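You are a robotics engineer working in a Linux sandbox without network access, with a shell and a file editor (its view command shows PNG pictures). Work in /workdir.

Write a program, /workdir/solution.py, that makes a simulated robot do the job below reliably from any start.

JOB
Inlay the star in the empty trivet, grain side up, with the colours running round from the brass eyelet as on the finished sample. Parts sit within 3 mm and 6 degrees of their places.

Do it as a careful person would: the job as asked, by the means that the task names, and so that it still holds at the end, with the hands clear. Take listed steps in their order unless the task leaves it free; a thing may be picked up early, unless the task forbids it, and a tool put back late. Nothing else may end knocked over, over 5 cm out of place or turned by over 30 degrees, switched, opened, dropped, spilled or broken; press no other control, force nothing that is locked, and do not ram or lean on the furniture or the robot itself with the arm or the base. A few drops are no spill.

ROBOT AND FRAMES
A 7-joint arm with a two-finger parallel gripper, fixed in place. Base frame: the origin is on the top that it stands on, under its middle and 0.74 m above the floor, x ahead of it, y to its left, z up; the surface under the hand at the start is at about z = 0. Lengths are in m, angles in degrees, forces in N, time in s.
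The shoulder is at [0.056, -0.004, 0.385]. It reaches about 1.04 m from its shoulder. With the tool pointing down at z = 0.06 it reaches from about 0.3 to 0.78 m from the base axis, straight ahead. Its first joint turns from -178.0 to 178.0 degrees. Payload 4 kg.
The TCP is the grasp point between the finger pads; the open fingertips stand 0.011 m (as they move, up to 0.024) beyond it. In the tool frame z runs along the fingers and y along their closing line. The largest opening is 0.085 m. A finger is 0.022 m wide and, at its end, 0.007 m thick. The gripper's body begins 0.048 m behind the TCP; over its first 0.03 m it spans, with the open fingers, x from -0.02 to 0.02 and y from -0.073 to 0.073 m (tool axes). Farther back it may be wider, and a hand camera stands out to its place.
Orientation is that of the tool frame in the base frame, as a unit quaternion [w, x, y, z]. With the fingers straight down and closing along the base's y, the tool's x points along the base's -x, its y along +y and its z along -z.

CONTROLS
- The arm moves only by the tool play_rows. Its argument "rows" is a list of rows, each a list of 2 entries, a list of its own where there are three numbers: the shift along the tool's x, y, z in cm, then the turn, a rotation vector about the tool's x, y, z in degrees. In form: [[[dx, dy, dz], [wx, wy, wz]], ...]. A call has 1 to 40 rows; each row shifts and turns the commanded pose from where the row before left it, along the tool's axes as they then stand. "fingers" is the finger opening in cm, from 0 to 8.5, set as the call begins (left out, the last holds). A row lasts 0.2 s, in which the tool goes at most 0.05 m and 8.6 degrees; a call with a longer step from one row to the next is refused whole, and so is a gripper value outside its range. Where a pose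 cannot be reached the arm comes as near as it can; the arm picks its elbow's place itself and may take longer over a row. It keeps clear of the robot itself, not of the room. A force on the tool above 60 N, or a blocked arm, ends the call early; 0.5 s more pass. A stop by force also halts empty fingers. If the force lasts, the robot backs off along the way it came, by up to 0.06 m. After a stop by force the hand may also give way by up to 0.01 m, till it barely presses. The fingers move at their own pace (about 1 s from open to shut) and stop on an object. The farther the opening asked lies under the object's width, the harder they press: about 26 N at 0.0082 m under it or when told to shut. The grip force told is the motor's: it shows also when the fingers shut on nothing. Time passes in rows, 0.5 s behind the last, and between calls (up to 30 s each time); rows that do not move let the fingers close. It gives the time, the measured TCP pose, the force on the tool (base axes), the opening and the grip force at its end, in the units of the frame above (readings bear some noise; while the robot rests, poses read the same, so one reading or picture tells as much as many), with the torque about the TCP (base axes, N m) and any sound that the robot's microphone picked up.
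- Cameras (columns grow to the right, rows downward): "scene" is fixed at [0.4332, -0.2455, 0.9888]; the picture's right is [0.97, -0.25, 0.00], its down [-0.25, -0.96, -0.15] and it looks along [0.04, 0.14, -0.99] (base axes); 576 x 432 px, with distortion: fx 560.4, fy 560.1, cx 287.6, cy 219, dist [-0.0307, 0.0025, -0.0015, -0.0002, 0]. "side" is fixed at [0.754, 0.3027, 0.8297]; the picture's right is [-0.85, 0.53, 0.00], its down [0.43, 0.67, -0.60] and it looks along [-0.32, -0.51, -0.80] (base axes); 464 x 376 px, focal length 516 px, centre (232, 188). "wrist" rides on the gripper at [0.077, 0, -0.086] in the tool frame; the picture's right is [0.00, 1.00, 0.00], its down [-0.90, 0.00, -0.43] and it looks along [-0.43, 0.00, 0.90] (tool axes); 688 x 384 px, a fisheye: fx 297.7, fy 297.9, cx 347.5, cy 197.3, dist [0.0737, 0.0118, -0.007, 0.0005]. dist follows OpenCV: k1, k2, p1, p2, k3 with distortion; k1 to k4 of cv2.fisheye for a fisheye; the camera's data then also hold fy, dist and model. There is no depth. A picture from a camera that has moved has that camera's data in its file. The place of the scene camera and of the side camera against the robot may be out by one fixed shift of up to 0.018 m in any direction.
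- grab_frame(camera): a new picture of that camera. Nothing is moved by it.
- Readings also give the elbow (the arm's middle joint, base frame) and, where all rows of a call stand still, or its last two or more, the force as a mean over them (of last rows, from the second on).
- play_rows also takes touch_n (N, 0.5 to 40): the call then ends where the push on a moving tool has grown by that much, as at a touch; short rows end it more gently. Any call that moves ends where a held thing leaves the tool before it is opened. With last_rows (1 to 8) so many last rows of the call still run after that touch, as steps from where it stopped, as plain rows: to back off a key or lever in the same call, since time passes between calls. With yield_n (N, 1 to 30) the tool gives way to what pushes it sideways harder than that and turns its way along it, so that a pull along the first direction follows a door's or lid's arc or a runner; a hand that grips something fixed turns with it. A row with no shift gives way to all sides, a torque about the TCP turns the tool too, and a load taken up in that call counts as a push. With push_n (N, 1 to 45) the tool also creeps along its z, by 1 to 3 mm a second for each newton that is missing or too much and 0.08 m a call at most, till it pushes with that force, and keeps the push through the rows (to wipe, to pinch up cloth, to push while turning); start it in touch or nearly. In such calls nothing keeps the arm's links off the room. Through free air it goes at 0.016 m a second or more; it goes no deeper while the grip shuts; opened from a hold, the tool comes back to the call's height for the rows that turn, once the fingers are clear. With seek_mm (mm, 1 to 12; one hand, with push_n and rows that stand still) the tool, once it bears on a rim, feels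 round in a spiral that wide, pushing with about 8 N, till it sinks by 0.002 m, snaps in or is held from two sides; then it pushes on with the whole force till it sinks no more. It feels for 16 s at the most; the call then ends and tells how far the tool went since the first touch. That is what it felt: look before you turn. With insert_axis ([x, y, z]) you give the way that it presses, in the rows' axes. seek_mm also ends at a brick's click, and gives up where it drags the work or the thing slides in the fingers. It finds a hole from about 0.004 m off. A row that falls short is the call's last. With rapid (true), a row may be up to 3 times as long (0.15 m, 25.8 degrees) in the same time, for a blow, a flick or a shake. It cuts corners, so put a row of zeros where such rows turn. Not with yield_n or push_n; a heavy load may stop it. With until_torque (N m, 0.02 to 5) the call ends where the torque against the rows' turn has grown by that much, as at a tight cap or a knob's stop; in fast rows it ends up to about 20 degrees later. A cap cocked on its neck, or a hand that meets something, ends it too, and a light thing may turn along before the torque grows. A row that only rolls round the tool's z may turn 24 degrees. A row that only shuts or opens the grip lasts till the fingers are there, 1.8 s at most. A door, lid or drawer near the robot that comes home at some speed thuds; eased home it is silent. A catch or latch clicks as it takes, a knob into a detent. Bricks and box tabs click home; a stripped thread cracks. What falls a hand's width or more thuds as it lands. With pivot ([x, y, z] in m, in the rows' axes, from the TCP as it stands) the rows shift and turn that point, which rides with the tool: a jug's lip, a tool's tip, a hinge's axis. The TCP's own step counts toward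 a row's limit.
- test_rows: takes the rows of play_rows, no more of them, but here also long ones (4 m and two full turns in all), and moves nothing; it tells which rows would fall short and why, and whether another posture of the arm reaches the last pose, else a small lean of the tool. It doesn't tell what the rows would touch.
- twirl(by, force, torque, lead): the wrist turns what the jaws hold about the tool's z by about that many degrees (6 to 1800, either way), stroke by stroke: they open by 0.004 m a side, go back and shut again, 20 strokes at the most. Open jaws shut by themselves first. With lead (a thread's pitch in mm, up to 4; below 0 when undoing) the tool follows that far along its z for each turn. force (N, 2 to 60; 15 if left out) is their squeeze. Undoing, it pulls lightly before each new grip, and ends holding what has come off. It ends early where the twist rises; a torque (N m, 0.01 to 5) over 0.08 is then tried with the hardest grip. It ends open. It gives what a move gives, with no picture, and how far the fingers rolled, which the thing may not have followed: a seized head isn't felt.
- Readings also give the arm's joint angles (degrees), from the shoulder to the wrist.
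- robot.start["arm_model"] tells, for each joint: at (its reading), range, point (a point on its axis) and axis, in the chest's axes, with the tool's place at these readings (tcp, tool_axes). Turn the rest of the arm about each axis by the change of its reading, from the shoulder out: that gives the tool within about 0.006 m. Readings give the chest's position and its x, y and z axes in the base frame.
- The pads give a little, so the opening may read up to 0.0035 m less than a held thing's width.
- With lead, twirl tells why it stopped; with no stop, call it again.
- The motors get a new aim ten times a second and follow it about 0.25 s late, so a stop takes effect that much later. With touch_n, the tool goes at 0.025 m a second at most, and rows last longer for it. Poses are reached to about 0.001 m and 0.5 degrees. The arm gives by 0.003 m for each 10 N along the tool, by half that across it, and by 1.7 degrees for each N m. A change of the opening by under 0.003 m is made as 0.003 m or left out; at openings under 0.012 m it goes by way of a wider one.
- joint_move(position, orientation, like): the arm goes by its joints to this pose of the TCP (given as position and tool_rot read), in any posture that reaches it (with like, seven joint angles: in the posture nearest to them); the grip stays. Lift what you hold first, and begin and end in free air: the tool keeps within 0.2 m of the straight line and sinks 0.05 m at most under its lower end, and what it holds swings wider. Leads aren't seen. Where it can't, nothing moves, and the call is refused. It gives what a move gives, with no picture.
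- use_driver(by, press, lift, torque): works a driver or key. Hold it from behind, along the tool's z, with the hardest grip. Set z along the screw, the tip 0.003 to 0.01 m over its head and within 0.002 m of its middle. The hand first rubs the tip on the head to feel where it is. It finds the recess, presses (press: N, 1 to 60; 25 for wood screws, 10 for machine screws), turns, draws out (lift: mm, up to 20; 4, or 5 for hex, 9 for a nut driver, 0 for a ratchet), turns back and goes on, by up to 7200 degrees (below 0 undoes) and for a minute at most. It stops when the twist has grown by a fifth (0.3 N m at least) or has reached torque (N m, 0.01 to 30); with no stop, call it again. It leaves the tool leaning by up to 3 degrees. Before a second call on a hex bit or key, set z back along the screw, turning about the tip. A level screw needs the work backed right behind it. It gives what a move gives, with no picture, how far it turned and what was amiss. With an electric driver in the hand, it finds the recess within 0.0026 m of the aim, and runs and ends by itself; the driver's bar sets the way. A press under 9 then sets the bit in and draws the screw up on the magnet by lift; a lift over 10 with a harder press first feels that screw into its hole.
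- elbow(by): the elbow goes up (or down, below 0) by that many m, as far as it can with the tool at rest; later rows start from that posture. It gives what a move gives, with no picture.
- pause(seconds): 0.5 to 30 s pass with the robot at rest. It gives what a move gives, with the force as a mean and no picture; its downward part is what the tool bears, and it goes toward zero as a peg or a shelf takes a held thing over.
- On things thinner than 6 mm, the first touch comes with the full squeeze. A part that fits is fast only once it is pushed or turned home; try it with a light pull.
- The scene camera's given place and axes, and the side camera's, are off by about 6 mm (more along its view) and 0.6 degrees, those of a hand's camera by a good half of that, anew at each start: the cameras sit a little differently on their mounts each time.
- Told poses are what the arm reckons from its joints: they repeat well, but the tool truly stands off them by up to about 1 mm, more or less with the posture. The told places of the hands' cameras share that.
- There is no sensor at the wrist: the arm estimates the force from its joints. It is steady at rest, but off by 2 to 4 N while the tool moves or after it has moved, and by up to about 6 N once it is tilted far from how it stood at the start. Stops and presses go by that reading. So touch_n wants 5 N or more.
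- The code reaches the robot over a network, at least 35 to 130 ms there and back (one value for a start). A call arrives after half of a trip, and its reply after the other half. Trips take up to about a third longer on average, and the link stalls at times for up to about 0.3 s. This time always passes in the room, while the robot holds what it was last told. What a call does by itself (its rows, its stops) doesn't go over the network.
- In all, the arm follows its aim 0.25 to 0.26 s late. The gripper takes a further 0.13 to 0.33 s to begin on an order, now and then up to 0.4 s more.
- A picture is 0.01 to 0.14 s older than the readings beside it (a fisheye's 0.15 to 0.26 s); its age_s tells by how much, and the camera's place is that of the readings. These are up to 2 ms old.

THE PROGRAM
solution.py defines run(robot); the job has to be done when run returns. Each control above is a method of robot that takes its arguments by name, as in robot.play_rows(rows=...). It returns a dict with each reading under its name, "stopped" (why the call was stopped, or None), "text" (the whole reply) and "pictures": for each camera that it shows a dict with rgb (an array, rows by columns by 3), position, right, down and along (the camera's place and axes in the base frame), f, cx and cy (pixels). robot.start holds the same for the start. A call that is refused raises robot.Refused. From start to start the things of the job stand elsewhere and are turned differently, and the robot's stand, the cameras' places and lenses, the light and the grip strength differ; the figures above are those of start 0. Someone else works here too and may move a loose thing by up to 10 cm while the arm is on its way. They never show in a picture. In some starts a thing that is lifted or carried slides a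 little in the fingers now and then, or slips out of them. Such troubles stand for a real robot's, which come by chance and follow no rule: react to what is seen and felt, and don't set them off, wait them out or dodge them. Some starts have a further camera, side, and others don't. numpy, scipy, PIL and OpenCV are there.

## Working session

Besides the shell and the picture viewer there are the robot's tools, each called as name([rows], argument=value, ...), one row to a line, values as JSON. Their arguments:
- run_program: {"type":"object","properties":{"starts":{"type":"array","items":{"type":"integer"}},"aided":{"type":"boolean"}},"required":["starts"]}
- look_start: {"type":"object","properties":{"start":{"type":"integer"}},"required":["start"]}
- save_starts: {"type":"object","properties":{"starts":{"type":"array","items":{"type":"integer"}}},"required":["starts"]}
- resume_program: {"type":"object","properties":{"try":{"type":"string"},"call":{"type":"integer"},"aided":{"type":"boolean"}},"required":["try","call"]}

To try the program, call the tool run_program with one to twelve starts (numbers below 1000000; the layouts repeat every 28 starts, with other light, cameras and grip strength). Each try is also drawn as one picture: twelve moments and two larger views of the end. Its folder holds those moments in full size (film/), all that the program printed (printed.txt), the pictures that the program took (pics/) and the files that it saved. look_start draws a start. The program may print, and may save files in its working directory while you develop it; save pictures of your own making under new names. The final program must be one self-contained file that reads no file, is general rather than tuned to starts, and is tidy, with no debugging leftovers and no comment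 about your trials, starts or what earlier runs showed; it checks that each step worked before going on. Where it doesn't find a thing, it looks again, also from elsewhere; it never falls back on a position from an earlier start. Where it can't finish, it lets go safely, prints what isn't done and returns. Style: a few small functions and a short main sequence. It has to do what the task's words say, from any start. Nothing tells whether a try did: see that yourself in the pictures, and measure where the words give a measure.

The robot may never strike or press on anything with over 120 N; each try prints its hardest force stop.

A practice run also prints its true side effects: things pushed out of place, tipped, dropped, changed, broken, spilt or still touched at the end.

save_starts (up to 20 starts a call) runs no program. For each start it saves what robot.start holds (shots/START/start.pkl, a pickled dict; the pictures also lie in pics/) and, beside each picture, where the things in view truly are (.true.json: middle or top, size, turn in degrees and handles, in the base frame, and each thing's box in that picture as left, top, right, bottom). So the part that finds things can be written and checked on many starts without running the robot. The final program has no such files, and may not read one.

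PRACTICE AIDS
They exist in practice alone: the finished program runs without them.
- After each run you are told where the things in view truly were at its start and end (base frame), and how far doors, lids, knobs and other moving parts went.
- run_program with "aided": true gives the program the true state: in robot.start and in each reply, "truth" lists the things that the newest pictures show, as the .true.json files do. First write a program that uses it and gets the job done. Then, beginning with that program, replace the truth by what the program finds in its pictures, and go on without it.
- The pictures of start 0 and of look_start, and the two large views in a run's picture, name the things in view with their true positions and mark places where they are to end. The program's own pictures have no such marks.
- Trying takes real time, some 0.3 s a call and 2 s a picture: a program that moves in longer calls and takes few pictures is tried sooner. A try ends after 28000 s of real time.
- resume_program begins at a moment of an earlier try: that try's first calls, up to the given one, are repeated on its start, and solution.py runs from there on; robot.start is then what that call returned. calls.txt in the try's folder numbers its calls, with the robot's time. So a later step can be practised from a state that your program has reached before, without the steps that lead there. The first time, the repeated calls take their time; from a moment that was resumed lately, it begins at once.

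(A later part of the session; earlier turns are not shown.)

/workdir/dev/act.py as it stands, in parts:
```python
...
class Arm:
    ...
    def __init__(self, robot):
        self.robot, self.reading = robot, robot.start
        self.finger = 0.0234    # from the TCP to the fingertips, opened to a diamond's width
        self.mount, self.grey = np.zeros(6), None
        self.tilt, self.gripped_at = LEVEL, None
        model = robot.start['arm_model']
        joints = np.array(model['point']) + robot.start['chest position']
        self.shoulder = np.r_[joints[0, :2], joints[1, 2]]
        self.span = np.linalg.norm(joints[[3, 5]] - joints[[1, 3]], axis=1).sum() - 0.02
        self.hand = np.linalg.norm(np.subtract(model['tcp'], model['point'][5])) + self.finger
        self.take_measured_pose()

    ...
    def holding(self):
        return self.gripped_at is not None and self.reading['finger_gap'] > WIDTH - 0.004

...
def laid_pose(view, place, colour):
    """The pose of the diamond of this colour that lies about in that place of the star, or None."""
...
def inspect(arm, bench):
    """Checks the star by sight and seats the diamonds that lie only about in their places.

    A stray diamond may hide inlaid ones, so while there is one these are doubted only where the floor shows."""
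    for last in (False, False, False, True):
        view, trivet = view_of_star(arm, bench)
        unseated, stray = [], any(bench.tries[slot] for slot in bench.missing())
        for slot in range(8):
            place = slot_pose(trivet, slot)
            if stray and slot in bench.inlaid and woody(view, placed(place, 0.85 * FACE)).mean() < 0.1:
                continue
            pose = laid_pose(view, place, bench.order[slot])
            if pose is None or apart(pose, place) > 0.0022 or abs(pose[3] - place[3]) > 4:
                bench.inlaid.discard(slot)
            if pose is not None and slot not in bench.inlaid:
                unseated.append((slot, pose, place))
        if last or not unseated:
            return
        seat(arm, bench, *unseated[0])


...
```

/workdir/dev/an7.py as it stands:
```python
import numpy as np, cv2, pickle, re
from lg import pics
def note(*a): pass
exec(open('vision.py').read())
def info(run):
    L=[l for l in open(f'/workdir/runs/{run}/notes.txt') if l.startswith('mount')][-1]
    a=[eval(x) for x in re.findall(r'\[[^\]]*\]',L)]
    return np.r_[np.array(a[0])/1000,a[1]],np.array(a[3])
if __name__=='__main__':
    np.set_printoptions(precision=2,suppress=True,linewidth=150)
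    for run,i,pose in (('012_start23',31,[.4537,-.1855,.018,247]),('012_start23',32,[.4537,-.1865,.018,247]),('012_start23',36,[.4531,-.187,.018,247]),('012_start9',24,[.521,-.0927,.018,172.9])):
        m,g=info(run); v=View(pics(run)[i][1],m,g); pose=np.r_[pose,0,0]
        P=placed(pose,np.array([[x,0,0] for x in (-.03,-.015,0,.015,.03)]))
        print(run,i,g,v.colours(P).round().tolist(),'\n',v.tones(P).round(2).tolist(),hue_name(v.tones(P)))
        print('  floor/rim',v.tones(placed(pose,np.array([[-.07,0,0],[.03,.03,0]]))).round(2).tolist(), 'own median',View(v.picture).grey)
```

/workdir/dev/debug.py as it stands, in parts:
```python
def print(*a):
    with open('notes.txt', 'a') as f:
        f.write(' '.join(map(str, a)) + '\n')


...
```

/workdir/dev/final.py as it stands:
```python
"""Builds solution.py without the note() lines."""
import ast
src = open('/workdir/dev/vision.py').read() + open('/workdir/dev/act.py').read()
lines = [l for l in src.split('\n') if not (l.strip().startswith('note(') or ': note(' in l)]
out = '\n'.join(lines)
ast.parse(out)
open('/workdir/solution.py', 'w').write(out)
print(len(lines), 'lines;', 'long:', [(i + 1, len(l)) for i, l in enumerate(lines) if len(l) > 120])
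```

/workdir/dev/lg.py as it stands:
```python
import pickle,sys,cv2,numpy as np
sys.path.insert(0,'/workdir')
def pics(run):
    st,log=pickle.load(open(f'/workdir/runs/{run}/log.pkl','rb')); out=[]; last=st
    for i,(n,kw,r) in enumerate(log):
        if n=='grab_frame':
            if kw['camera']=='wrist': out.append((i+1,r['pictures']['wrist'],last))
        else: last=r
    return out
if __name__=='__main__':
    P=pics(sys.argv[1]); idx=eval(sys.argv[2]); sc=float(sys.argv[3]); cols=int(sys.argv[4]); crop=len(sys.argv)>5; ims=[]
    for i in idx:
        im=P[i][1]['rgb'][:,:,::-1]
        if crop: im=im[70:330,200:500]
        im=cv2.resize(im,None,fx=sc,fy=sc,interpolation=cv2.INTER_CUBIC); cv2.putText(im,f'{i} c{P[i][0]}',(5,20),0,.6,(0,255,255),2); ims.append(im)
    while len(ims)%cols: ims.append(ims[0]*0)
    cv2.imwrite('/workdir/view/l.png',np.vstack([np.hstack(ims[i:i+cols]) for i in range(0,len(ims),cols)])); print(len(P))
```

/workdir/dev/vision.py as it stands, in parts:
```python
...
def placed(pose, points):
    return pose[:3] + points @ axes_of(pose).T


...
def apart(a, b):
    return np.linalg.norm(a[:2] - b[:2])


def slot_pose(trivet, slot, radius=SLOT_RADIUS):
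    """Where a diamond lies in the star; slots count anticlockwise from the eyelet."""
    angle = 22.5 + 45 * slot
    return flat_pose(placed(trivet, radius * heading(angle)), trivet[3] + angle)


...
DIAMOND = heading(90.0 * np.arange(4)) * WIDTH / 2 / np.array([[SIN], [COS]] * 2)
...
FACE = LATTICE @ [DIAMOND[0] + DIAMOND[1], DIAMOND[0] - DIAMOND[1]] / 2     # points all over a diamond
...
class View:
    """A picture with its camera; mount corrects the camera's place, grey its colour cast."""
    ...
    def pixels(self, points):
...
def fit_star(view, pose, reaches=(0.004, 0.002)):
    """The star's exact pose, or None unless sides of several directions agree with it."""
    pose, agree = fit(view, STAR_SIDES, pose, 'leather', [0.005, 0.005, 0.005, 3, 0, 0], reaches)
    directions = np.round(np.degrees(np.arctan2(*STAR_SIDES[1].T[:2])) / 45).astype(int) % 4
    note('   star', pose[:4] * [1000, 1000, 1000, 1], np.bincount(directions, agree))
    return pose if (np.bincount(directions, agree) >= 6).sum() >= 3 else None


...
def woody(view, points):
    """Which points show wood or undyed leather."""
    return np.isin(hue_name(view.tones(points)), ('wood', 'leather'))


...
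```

View /workdir/view/l.png

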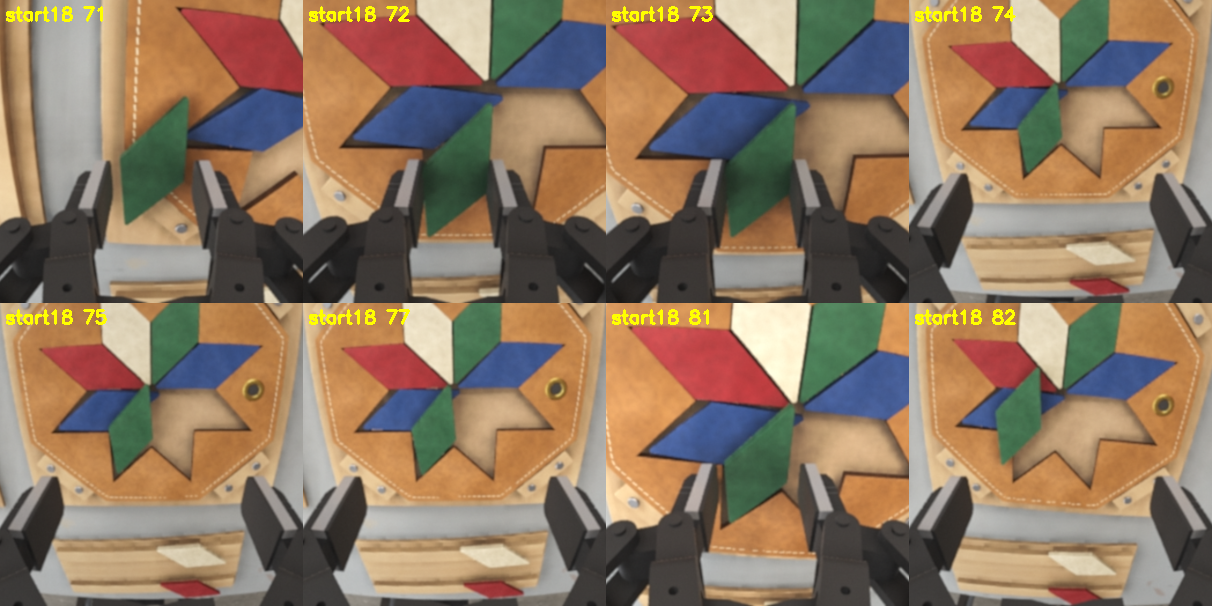

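```bash
cd /workdir/dev && cat > t_insp.py <<'EOF'
import glob,re,sys,numpy as np,cv2
import lg
from an7 import info
def note(*a): pass
exec(open('vision.py').read()+open('act.py').read())
ims=[];n=0
for d in sorted(glob.glob('/workdir/runs/027_start18')+glob.glob('/workdir/runs/019_*')+glob.glob('/workdir/runs/016_*')+glob.glob('/workdir/runs/025_start21')):
    run=d.split('/')[-1]; m,g=info(run); P=lg.pics(run); txt=open(d+'/notes.txt').read()
    tv=np.array(eval(re.findall(r'^trivet (.*)',txt,re.M)[-1])); order=['blue','green','cream','red']*2
    for i,(c,p,last) in enumerate(P):
        if abs(last['position'][2]-0.1226)<0.006 and last['finger_gap']>.08 and i>9:
            v=View(p,m,g); t=fit_star(v,tv)
            if t is None: continue
            for s in range(8):
                pl=slot_pose(t,s); q=laid_pose(v,pl,order[s]); n+=q is not None
                if q is not None and (apart(q,pl)>.003 or abs(q[3]-pl[3])>4):
                    fl=woody(v,placed(pl,.85*FACE)).mean()
                    print(run,i,s,round(apart(q,pl)*1000,1),round(q[3]-pl[3],1),round(fl,2))
                    im=p['rgb'][...,::-1].copy(); cv2.polylines(im,[np.int32(v.pixels(placed(q,DIAMOND)))],True,(0,255,255))
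                    im=cv2.resize(im[20:300,208:488],(300,300)); cv2.putText(im,f'{run[4:]} {i}',(5,20),0,.6,(0,255,255),2); ims.append(im)
print(n)
ims=ims[:15]
while len(ims)%5: ims.append(ims[0]*0)
cv2.imwrite('/workdir/view/l.png',np.vstack([np.hstack(ims[i:i+5]) for i in range(0,len(ims),5)]))
EOF
python3 t_insp.py
```

```text
016_start10 30 3 2.7 6.2 0.02
016_start10 31 3 2.9 6.2 0.03
016_start10 32 3 3.6 4.4 0.04
016_start10 33 3 7.2 3.4 0.25
016_start10 38 3 4.9 3.9 0.0
016_start10 39 3 6.3 -1.4 0.13
019_start1 114 7 1.8 -4.2 0.0
027_start18 67 4 6.9 -7.9 0.01
027_start18 74 5 5.2 3.8 0.01
027_start18 75 4 4.5 0.8 0.0
027_start18 75 5 6.7 3.2 0.03
027_start18 76 4 3.8 0.7 0.0
027_start18 76 5 5.1 2.1 0.02
027_start18 77 4 3.4 0.5 0.01
027_start18 77 5 5.1 4.6 0.01
027_start18 92 5 5.2 3.2 0.0
027_start18 93 5 5.4 2.9 0.03
027_start18 94 5 6.5 5.2 0.04
918
```

View /workdir/view/l.png

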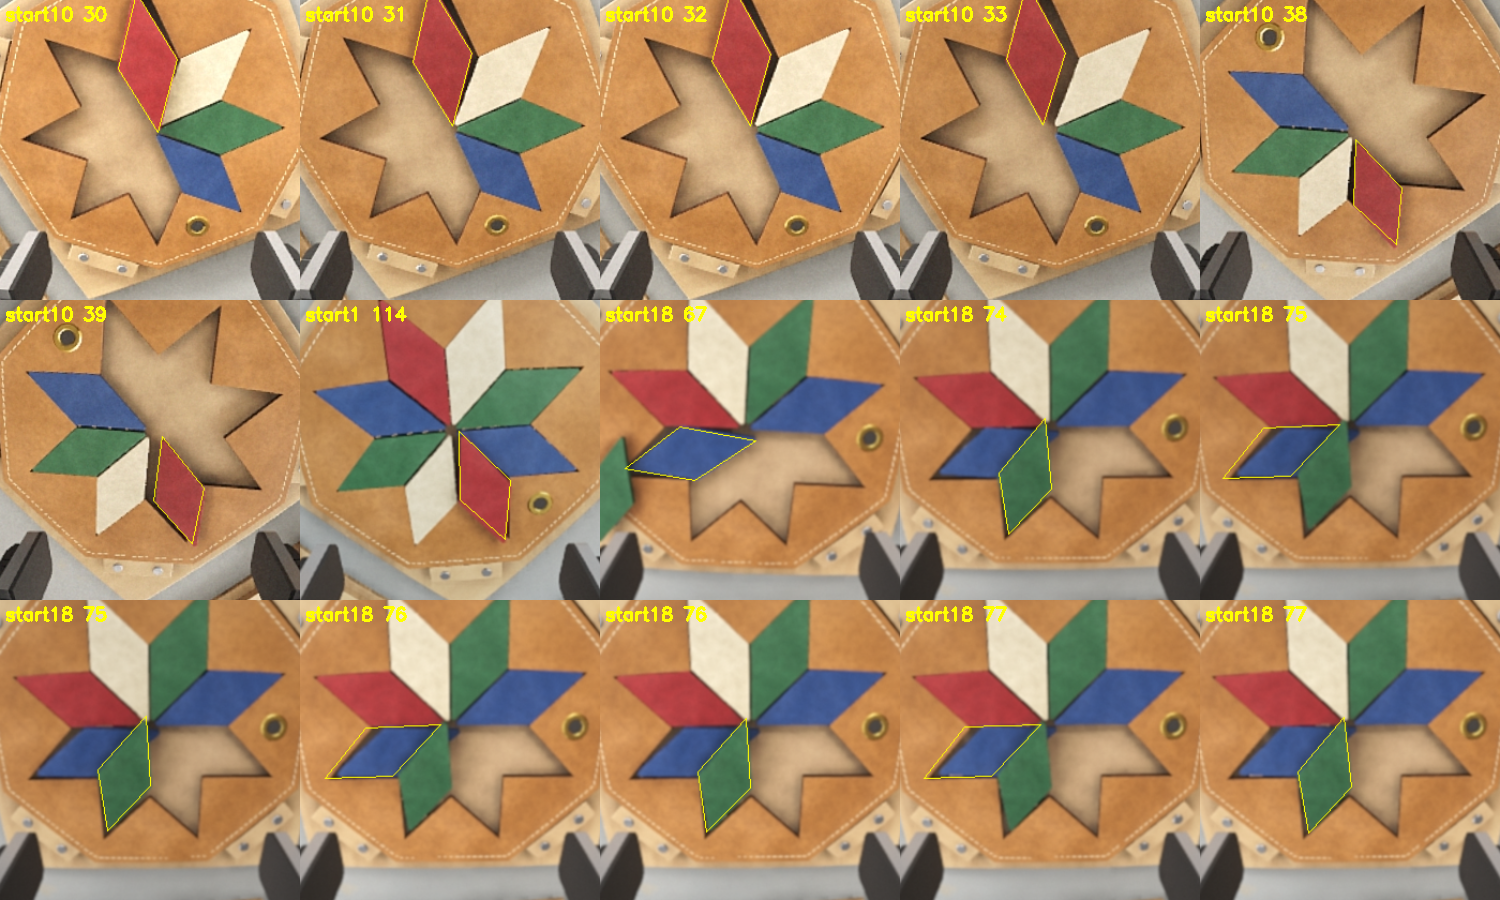

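```bash
cd /workdir && python3 - <<'EOF'
p='dev/act.py'
s=open(p).read()
def rep(a,b):
    global s
    assert s.count(a)==1,(s.count(a),a)
    s=s.replace(a,b)
rep('''    A stray diamond may hide inlaid ones, so while there is one these are doubted only where the floor shows."""
''','''    A stray diamond may hide inlaid ones, so while there is one these count as gone only where the floor shows."""
''')
rep('''            if stray and slot in bench.inlaid and woody(view, placed(place, 0.85 * FACE)).mean() < 0.1:
                continue
            pose = laid_pose(view, place, bench.order[slot])
''','''            pose = laid_pose(view, place, bench.order[slot])
            if pose is None and stray and woody(view, placed(place, 0.85 * FACE)).mean() < 0.1:
                continue
''')
open(p,'w').write(s)
EOF
cd dev && sed 's/apart(q,pl)>.003 or abs(q\[3\]-pl\[3\])>4/.0022<apart(q,pl)<=.003 and abs(q[3]-pl[3])<=4/; /^ims=ims/,$d' t_insp.py > /tmp/t2.py && cp /tmp/t2.py t_insp2.py && python3 t_insp2.py; cd .. && python3 dev/final.py && python3 -c "import solution" && grep -c "note(" solution.py; grep -n "note" solution.py
```

```text
019_start1 115 7 2.9 -3.2 0.0
918
1057 lines; long: []
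0
616:def note_loose(views, bench):
635:    note_loose(views, bench)
```

run_program(starts=[27,500,4021,88888,123456,31,777,9050])

```text
start 27: the program ran to its end; ended at 486 s after 263 calls; force stops 0; side effects: none; picture: runs/028_start27/film.png
truly, at the start (base frame, m): leather diamond middle [0.604, -0.27, 0.016], turned 24.0 degrees; leather diamond middle [0.573, 0.022, 0.016], turned 116.0 degrees; leather diamond middle [0.735, -0.132, 0.016], turned 24.0 degrees; leather diamond middle [0.691, 0.005, 0.016], turned 116.0 degrees; leather diamond middle [0.617, 0.072, 0.016], turned 116.0 degrees; leather diamond middle [0.67, -0.201, 0.016], turned 24.0 degrees; leather diamond middle [0.647, -0.044, 0.016], turned 116.0 degrees; leather diamond middle [0.539, -0.339, 0.016], turned 24.0 degrees; leather trivet middle [0.47, -0.145, 0.013], turned 45.0 degrees; cap nut middle [0.159, -0.269, 0.01], turned -45.0 degrees; long inlay rest middle [0.637, -0.235, 0.007], turned 46.0 degrees; leaflet middle [0.148, -0.515, 0.133], turned -135.0 degrees; leather washer middle [0.114, -0.315, 0.004], turned -135.0 degrees; leather washer middle [0.114, -0.224, 0.004], turned -135.0 degrees; leather washer middle [0.069, -0.269, 0.004], turned -135.0 degrees; leather washer middle [0.069, -0.36, 0.004], turned -135.0 degrees
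truly, at the end (base frame, m): leather diamond middle [0.489, -0.187, 0.015], turned 112.0 degrees; leather diamond middle [0.454, -0.188, 0.015], turned -113.0 degrees; leather diamond middle [0.513, -0.128, 0.015], turned 23.0 degrees; leather diamond middle [0.513, -0.163, 0.015], turned -23.0 degrees; leather diamond middle [0.454, -0.103, 0.015], turned 112.0 degrees; leather diamond middle [0.488, -0.104, 0.015], turned 68.0 degrees; leather diamond middle [0.429, -0.163, 0.015], turned -158.0 degrees; leather diamond middle [0.429, -0.128, 0.015], turned -23.0 degrees; leather trivet middle [0.471, -0.145, 0.013], turned 45.0 degrees; long inlay rest middle [0.638, -0.236, 0.007], turned 47.0 degrees; short inlay rest middle [0.633, 0.014, 0.007], turned 48.0 degrees; finished sample middle [0.341, 0.122, 0.005], turned 75.0 degrees; cap nut middle [0.159, -0.269, 0.01], turned -45.0 degrees
The star is inlaid.

start 500: the program ran to its end; ended at 478 s after 261 calls; force stops 0; side effects: none; picture: runs/028_start500/film.png
truly, at the start (base frame, m): leather diamond middle [0.562, -0.313, 0.016], turned 23.0 degrees; leather diamond middle [0.575, 0.009, 0.016], turned 118.0 degrees; leather diamond middle [0.694, -0.177, 0.016], turned 23.0 degrees; leather diamond middle [0.694, -0.005, 0.016], turned 118.0 degrees; leather diamond middle [0.617, 0.059, 0.016], turned 118.0 degrees; leather diamond middle [0.628, -0.245, 0.016], turned 23.0 degrees; leather diamond middle [0.652, -0.055, 0.016], turned 118.0 degrees; leather diamond middle [0.496, -0.382, 0.016], turned 23.0 degrees; leather trivet middle [0.47, -0.145, 0.013], turned 45.0 degrees; short inlay rest middle [0.634, 0.002, 0.007], turned 50.0 degrees; long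 inlay rest middle [0.595, -0.279, 0.007], turned 46.0 degrees; finished sample middle [0.377, 0.161, 0.005], turned 41.0 degrees
truly, at the end (base frame, m): leather diamond middle [0.487, -0.187, 0.015], turned 112.0 degrees; leather diamond middle [0.452, -0.187, 0.015], turned -113.0 degrees; leather diamond middle [0.512, -0.128, 0.015], turned 22.0 degrees; leather diamond middle [0.512, -0.163, 0.015], turned -23.0 degrees; leather diamond middle [0.452, -0.103, 0.015], turned 112.0 degrees; leather diamond middle [0.487, -0.103, 0.015], turned 67.0 degrees; leather diamond middle [0.428, -0.162, 0.015], turned -158.0 degrees; leather diamond middle [0.428, -0.128, 0.015], turned -23.0 degrees; leather trivet middle [0.47, -0.145, 0.013], turned 45.0 degrees; long inlay rest middle [0.597, -0.28, 0.007], turned 46.0 degrees; short inlay rest middle [0.635, 0.002, 0.007], turned 50.0 degrees; finished sample middle [0.377, 0.161, 0.005], turned 41.0 degrees; cap nut middle [0.159, -0.269, 0.01], turned -45.0 degrees
The star is inlaid.

start 4021: the program ran to its end; ended at 482 s after 266 calls; force stops 0; side effects: none; picture: runs/028_start4021/film.png
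truly, at the start (base frame, m): leather diamond middle [0.615, 0.338, 0.016], turned 63.0 degrees; leather diamond middle [0.386, 0.501, 0.016], turned 159.0 degrees; leather diamond middle [0.629, 0.528, 0.016], turned 63.0 degrees; leather diamond middle [0.484, 0.57, 0.016], turned 159.0 degrees; leather diamond middle [0.384, 0.567, 0.016], turned 159.0 degrees; leather diamond middle [0.622, 0.433, 0.016], turned 63.0 degrees; leather diamond middle [0.486, 0.504, 0.016], turned 159.0 degrees; leather diamond middle [0.608, 0.244, 0.016], turned 63.0 degrees; finished sample middle [0.167, 0.473, 0.005], turned 99.0 degrees; short inlay rest middle [0.435, 0.535, 0.007], turned 92.0 degrees; leather trivet middle [0.435, 0.33, 0.013], turned 90.0 degrees
truly, at the end (base frame, m): leather diamond middle [0.477, 0.314, 0.015], turned 157.0 degrees; leather diamond middle [0.453, 0.289, 0.015], turned -67.0 degrees; leather diamond middle [0.453, 0.373, 0.015], turned -112.0 degrees; leather diamond middle [0.477, 0.348, 0.015], turned 22.0 degrees; leather diamond middle [0.394, 0.348, 0.015], turned 158.0 degrees; leather diamond middle [0.418, 0.373, 0.015], turned 112.0 degrees; leather diamond middle [0.418, 0.289, 0.015], turned 67.0 degrees; leather diamond middle [0.394, 0.314, 0.015], turned 23.0 degrees; leather trivet middle [0.435, 0.331, 0.013], turned 90.0 degrees; short inlay rest middle [0.436, 0.537, 0.007], turned 92.0 degrees; long inlay rest middle [0.62, 0.387, 0.007], turned 86.0 degrees; finished sample middle [0.167, 0.473, 0.005], turned 99.0 degrees; cap nut middle [0.303, 0.022, 0.01], turned 0.0 degrees
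The star is inlaid.

start 88888: the program ran to its end; ended at 478 s after 268 calls; force stops 0; side effects: none; picture: runs/028_start88888/film.png
truly, at the start (base frame, m): leather diamond middle [0.553, -0.344, 0.016], turned 25.0 degrees; leather diamond middle [0.575, 0.015, 0.016], turned 114.0 degrees; leather diamond middle [0.682, -0.205, 0.016], turned 25.0 degrees; leather diamond middle [0.693, -0.005, 0.016], turned 114.0 degrees; leather diamond middle [0.62, 0.063, 0.016], turned 114.0 degrees; leather diamond middle [0.617, -0.274, 0.016], turned 25.0 degrees; leather diamond middle [0.648, -0.053, 0.016], turned 114.0 degrees; leather diamond middle [0.488, -0.414, 0.016], turned 25.0 degrees; finished sample middle [0.307, 0.042, 0.005], turned 39.0 degrees
truly, at the end (base frame, m): leather diamond middle [0.488, -0.186, 0.015], turned 113.0 degrees; leather diamond middle [0.453, -0.185, 0.015], turned -112.0 degrees; leather diamond middle [0.513, -0.126, 0.015], turned 22.0 degrees; leather diamond middle [0.429, -0.126, 0.015], turned 157.0 degrees; leather diamond middle [0.454, -0.102, 0.015], turned 113.0 degrees; leather diamond middle [0.488, -0.102, 0.015], turned -113.0 degrees; leather diamond middle [0.429, -0.161, 0.015], turned -158.0 degrees; leather diamond middle [0.513, -0.161, 0.015], turned 157.0 degrees; leather trivet middle [0.471, -0.144, 0.013], turned 45.0 degrees; short inlay rest middle [0.635, 0.005, 0.007], turned 47.0 degrees; long inlay rest middle [0.587, -0.31, 0.007], turned 47.0 degrees; finished sample middle [0.307, 0.042, 0.005], turned 39.0 degrees; cap nut middle [0.159, -0.269, 0.01], turned -45.0 degrees
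The star is inlaid.

start 123456: the program ran to its end; ended at 573 s after 308 calls; force stops 0; side effects: none; picture: runs/028_start123456/film.png
truly, at the start (base frame, m): leather diamond middle [0.548, -0.255, 0.016], turned 21.0 degrees; leather diamond middle [0.522, 0.035, 0.016], turned 114.0 degrees; leather diamond middle [0.687, -0.124, 0.016], turned 21.0 degrees; leather diamond middle [0.64, 0.015, 0.016], turned 114.0 degrees; leather diamond middle [0.568, 0.083, 0.016], turned 114.0 degrees; leather diamond middle [0.617, -0.189, 0.016], turned 21.0 degrees; leather diamond middle [0.595, -0.033, 0.016], turned 114.0 degrees; leather diamond middle [0.479, -0.32, 0.016], turned 21.0 degrees; leather trivet middle [0.435, -0.109, 0.013], turned 45.0 degrees; long inlay rest middle [0.583, -0.222, 0.007], turned 43.0 degrees; short inlay rest middle [0.581, 0.025, 0.007], turned 47.0 degrees
truly, at the end (base frame, m): leather diamond middle [0.453, -0.152, 0.015], turned 113.0 degrees; leather diamond middle [0.418, -0.15, 0.015], turned 68.0 degrees; leather diamond middle [0.478, -0.092, 0.015], turned 23.0 degrees; leather diamond middle [0.478, -0.127, 0.015], turned 158.0 degrees; leather diamond middle [0.418, -0.068, 0.015], turned 113.0 degrees; leather diamond middle [0.453, -0.068, 0.015], turned 67.0 degrees; leather diamond middle [0.394, -0.127, 0.015], turned -157.0 degrees; leather diamond middle [0.394, -0.092, 0.015], turned -23.0 degrees; leather trivet middle [0.436, -0.109, 0.013], turned 45.0 degrees; short inlay rest middle [0.582, 0.025, 0.007], turned 47.0 degrees; long inlay rest middle [0.584, -0.222, 0.007], turned 43.0 degrees; finished sample middle [0.24, 0.131, 0.005], turned 72.0 degrees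; cap nut middle [0.124, -0.234, 0.01], turned -45.0 degrees
Trouble: stopped in row 20: the held thing left the tool; the commanded pose is now the measured one
Trouble: stopped in row 11: the held thing left the tool; the commanded pose is now the measured one
Trouble: stopped in row 22: the held thing left the tool; the commanded pose is now the measured one
The star is inlaid.

start 31: the program ran to its end; ended at 494 s after 268 calls; force stops 0; side effects: none; picture: runs/028_start31/film.png
truly, at the start (base frame, m): leather diamond middle [0.586, -0.213, 0.016], turned 28.0 degrees; leather diamond middle [0.51, 0.031, 0.016], turned 112.0 degrees; leather diamond middle [0.706, -0.066, 0.016], turned 28.0 degrees; leather diamond middle [0.628, 0.007, 0.016], turned 112.0 degrees; leather diamond middle [0.557, 0.078, 0.016], turned 112.0 degrees; leather diamond middle [0.646, -0.14, 0.016], turned 28.0 degrees; leather diamond middle [0.581, -0.04, 0.016], turned 112.0 degrees; leather diamond middle [0.526, -0.286, 0.016], turned 28.0 degrees; long inlay rest middle [0.616, -0.176, 0.007], turned 51.0 degrees; leather trivet middle [0.435, -0.109, 0.013], turned 45.0 degrees; short inlay rest middle [0.569, 0.019, 0.007], turned 45.0 degrees
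truly, at the end (base frame, m): leather diamond middle [0.452, -0.151, 0.015], turned -67.0 degrees; leather diamond middle [0.418, -0.149, 0.015], turned -113.0 degrees; leather diamond middle [0.478, -0.091, 0.015], turned 22.0 degrees; leather diamond middle [0.477, -0.126, 0.015], turned -23.0 degrees; leather diamond middle [0.418, -0.067, 0.015], turned 113.0 degrees; leather diamond middle [0.453, -0.067, 0.015], turned 68.0 degrees; leather diamond middle [0.393, -0.126, 0.015], turned -157.0 degrees; leather diamond middle [0.393, -0.091, 0.015], turned -22.0 degrees; leather trivet middle [0.435, -0.109, 0.013], turned 45.0 degrees; short inlay rest middle [0.57, 0.019, 0.007], turned 45.0 degrees; long inlay rest middle [0.619, -0.177, 0.007], turned 51.0 degrees; finished sample middle [0.314, 0.163, 0.005], turned 58.0 degrees; cap nut middle [0.124, -0.234, 0.01], turned -45.0 degrees
The star is inlaid.

start 777: the program ran to its end; ended at 488 s after 266 calls; force stops 0; side effects: none; picture: runs/028_start777/film.png
truly, at the start (base frame, m): leather diamond middle [0.549, -0.34, 0.016], turned 24.0 degrees; leather diamond middle [0.538, -0.019, 0.016], turned 106.0 degrees; leather diamond middle [0.681, -0.203, 0.016], turned 24.0 degrees; leather diamond middle [0.652, -0.056, 0.016], turned 106.0 degrees; leather diamond middle [0.589, 0.022, 0.016], turned 106.0 degrees; leather diamond middle [0.615, -0.272, 0.016], turned 24.0 degrees; leather diamond middle [0.6, -0.097, 0.016], turned 106.0 degrees; leather diamond middle [0.484, -0.409, 0.016], turned 24.0 degrees; short inlay rest middle [0.595, -0.037, 0.007], turned 39.0 degrees; leather trivet middle [0.435, -0.18, 0.013], turned 45.0 degrees; long inlay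 rest middle [0.582, -0.306, 0.007], turned 46.0 degrees; finished sample middle [0.292, 0.075, 0.005], turned 58.0 degrees
truly, at the end (base frame, m): leather diamond middle [0.453, -0.222, 0.015], turned -67.0 degrees; leather diamond middle [0.418, -0.222, 0.015], turned -113.0 degrees; leather diamond middle [0.478, -0.163, 0.015], turned 22.0 degrees; leather diamond middle [0.477, -0.198, 0.015], turned -23.0 degrees; leather diamond middle [0.419, -0.138, 0.015], turned 112.0 degrees; leather diamond middle [0.453, -0.139, 0.015], turned 67.0 degrees; leather diamond middle [0.394, -0.197, 0.015], turned 22.0 degrees; leather diamond middle [0.394, -0.163, 0.015], turned -22.0 degrees; leather trivet middle [0.436, -0.18, 0.013], turned 45.0 degrees; short inlay rest middle [0.595, -0.037, 0.007], turned 39.0 degrees; long inlay rest middle [0.584, -0.307, 0.007], turned 46.0 degrees; finished sample middle [0.292, 0.075, 0.005], turned 58.0 degrees; cap nut middle [0.124, -0.305, 0.01], turned -45.0 degrees
The star is inlaid.

start 9050: the program ran to its end; ended at 582 s after 310 calls; force stops 0; side effects: none; picture: runs/028_start9050/film.png
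truly, at the start (base frame, m): leather diamond middle [0.485, -0.379, 0.016], turned 15.0 degrees; leather diamond middle [0.528, -0.014, 0.016], turned 110.0 degrees; leather diamond middle [0.636, -0.263, 0.016], turned 15.0 degrees; leather diamond middle [0.644, -0.043, 0.016], turned 110.0 degrees; leather diamond middle [0.576, 0.031, 0.016], turned 110.0 degrees; leather diamond middle [0.56, -0.321, 0.016], turned 15.0 degrees; leather diamond middle [0.595, -0.088, 0.016], turned 110.0 degrees; leather diamond middle [0.41, -0.438, 0.016], turned 15.0 degrees; short inlay rest middle [0.586, -0.029, 0.007], turned 43.0 degrees; finished sample middle [0.286, 0.034, 0.005], turned 34.0 degrees
truly, at the end (base frame, m): leather diamond middle [0.453, -0.222, 0.015], turned 112.0 degrees; leather diamond middle [0.452, -0.139, 0.015], turned 68.0 degrees; leather diamond middle [0.477, -0.162, 0.015], turned 22.0 degrees; leather diamond middle [0.393, -0.162, 0.015], turned 158.0 degrees; leather diamond middle [0.418, -0.138, 0.015], turned 113.0 degrees; leather diamond middle [0.418, -0.221, 0.015], turned -113.0 degrees; leather diamond middle [0.393, -0.197, 0.015], turned 22.0 degrees; leather diamond middle [0.477, -0.198, 0.015], turned 157.0 degrees; leather trivet middle [0.435, -0.18, 0.013], turned 45.0 degrees; long inlay rest middle [0.524, -0.351, 0.007], turned 38.0 degrees; short inlay rest middle [0.587, -0.029, 0.007], turned 43.0 degrees; finished sample middle [0.286, 0.034, 0.005], turned 34.0 degrees; cap nut middle [0.124, -0.305, 0.01], turned -45.0 degrees; leather washer middle [0.079, -0.259, 0.004], turned -135.0 degrees
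Trouble: stopped in row 10: the held thing left the tool; the commanded pose is now the measured one
Trouble: stopped in row 1: the held thing left the tool; the commanded pose is now the measured one
The star is inlaid.
```

```bash
cd /workdir && wc -l solution.py && python3 dev/final.py && md5sum solution.py && ls && ls runs 2>/dev/null | tail -20
```

```text
1056 solution.py
1057 lines; long: []
519d86c3e48fb55a340955cae967ef22  solution.py
dev
pics
runs
shots
solution.py
start0
view
025_start11
025_start13
025_start21
025_start6
026_start0
026_start12
026_start19
026_start21
026_start23
026_start7
027_start18
027_start2
028_start123456
028_start27
028_start31
028_start4021
028_start500
028_start777
028_start88888
028_start9050
```

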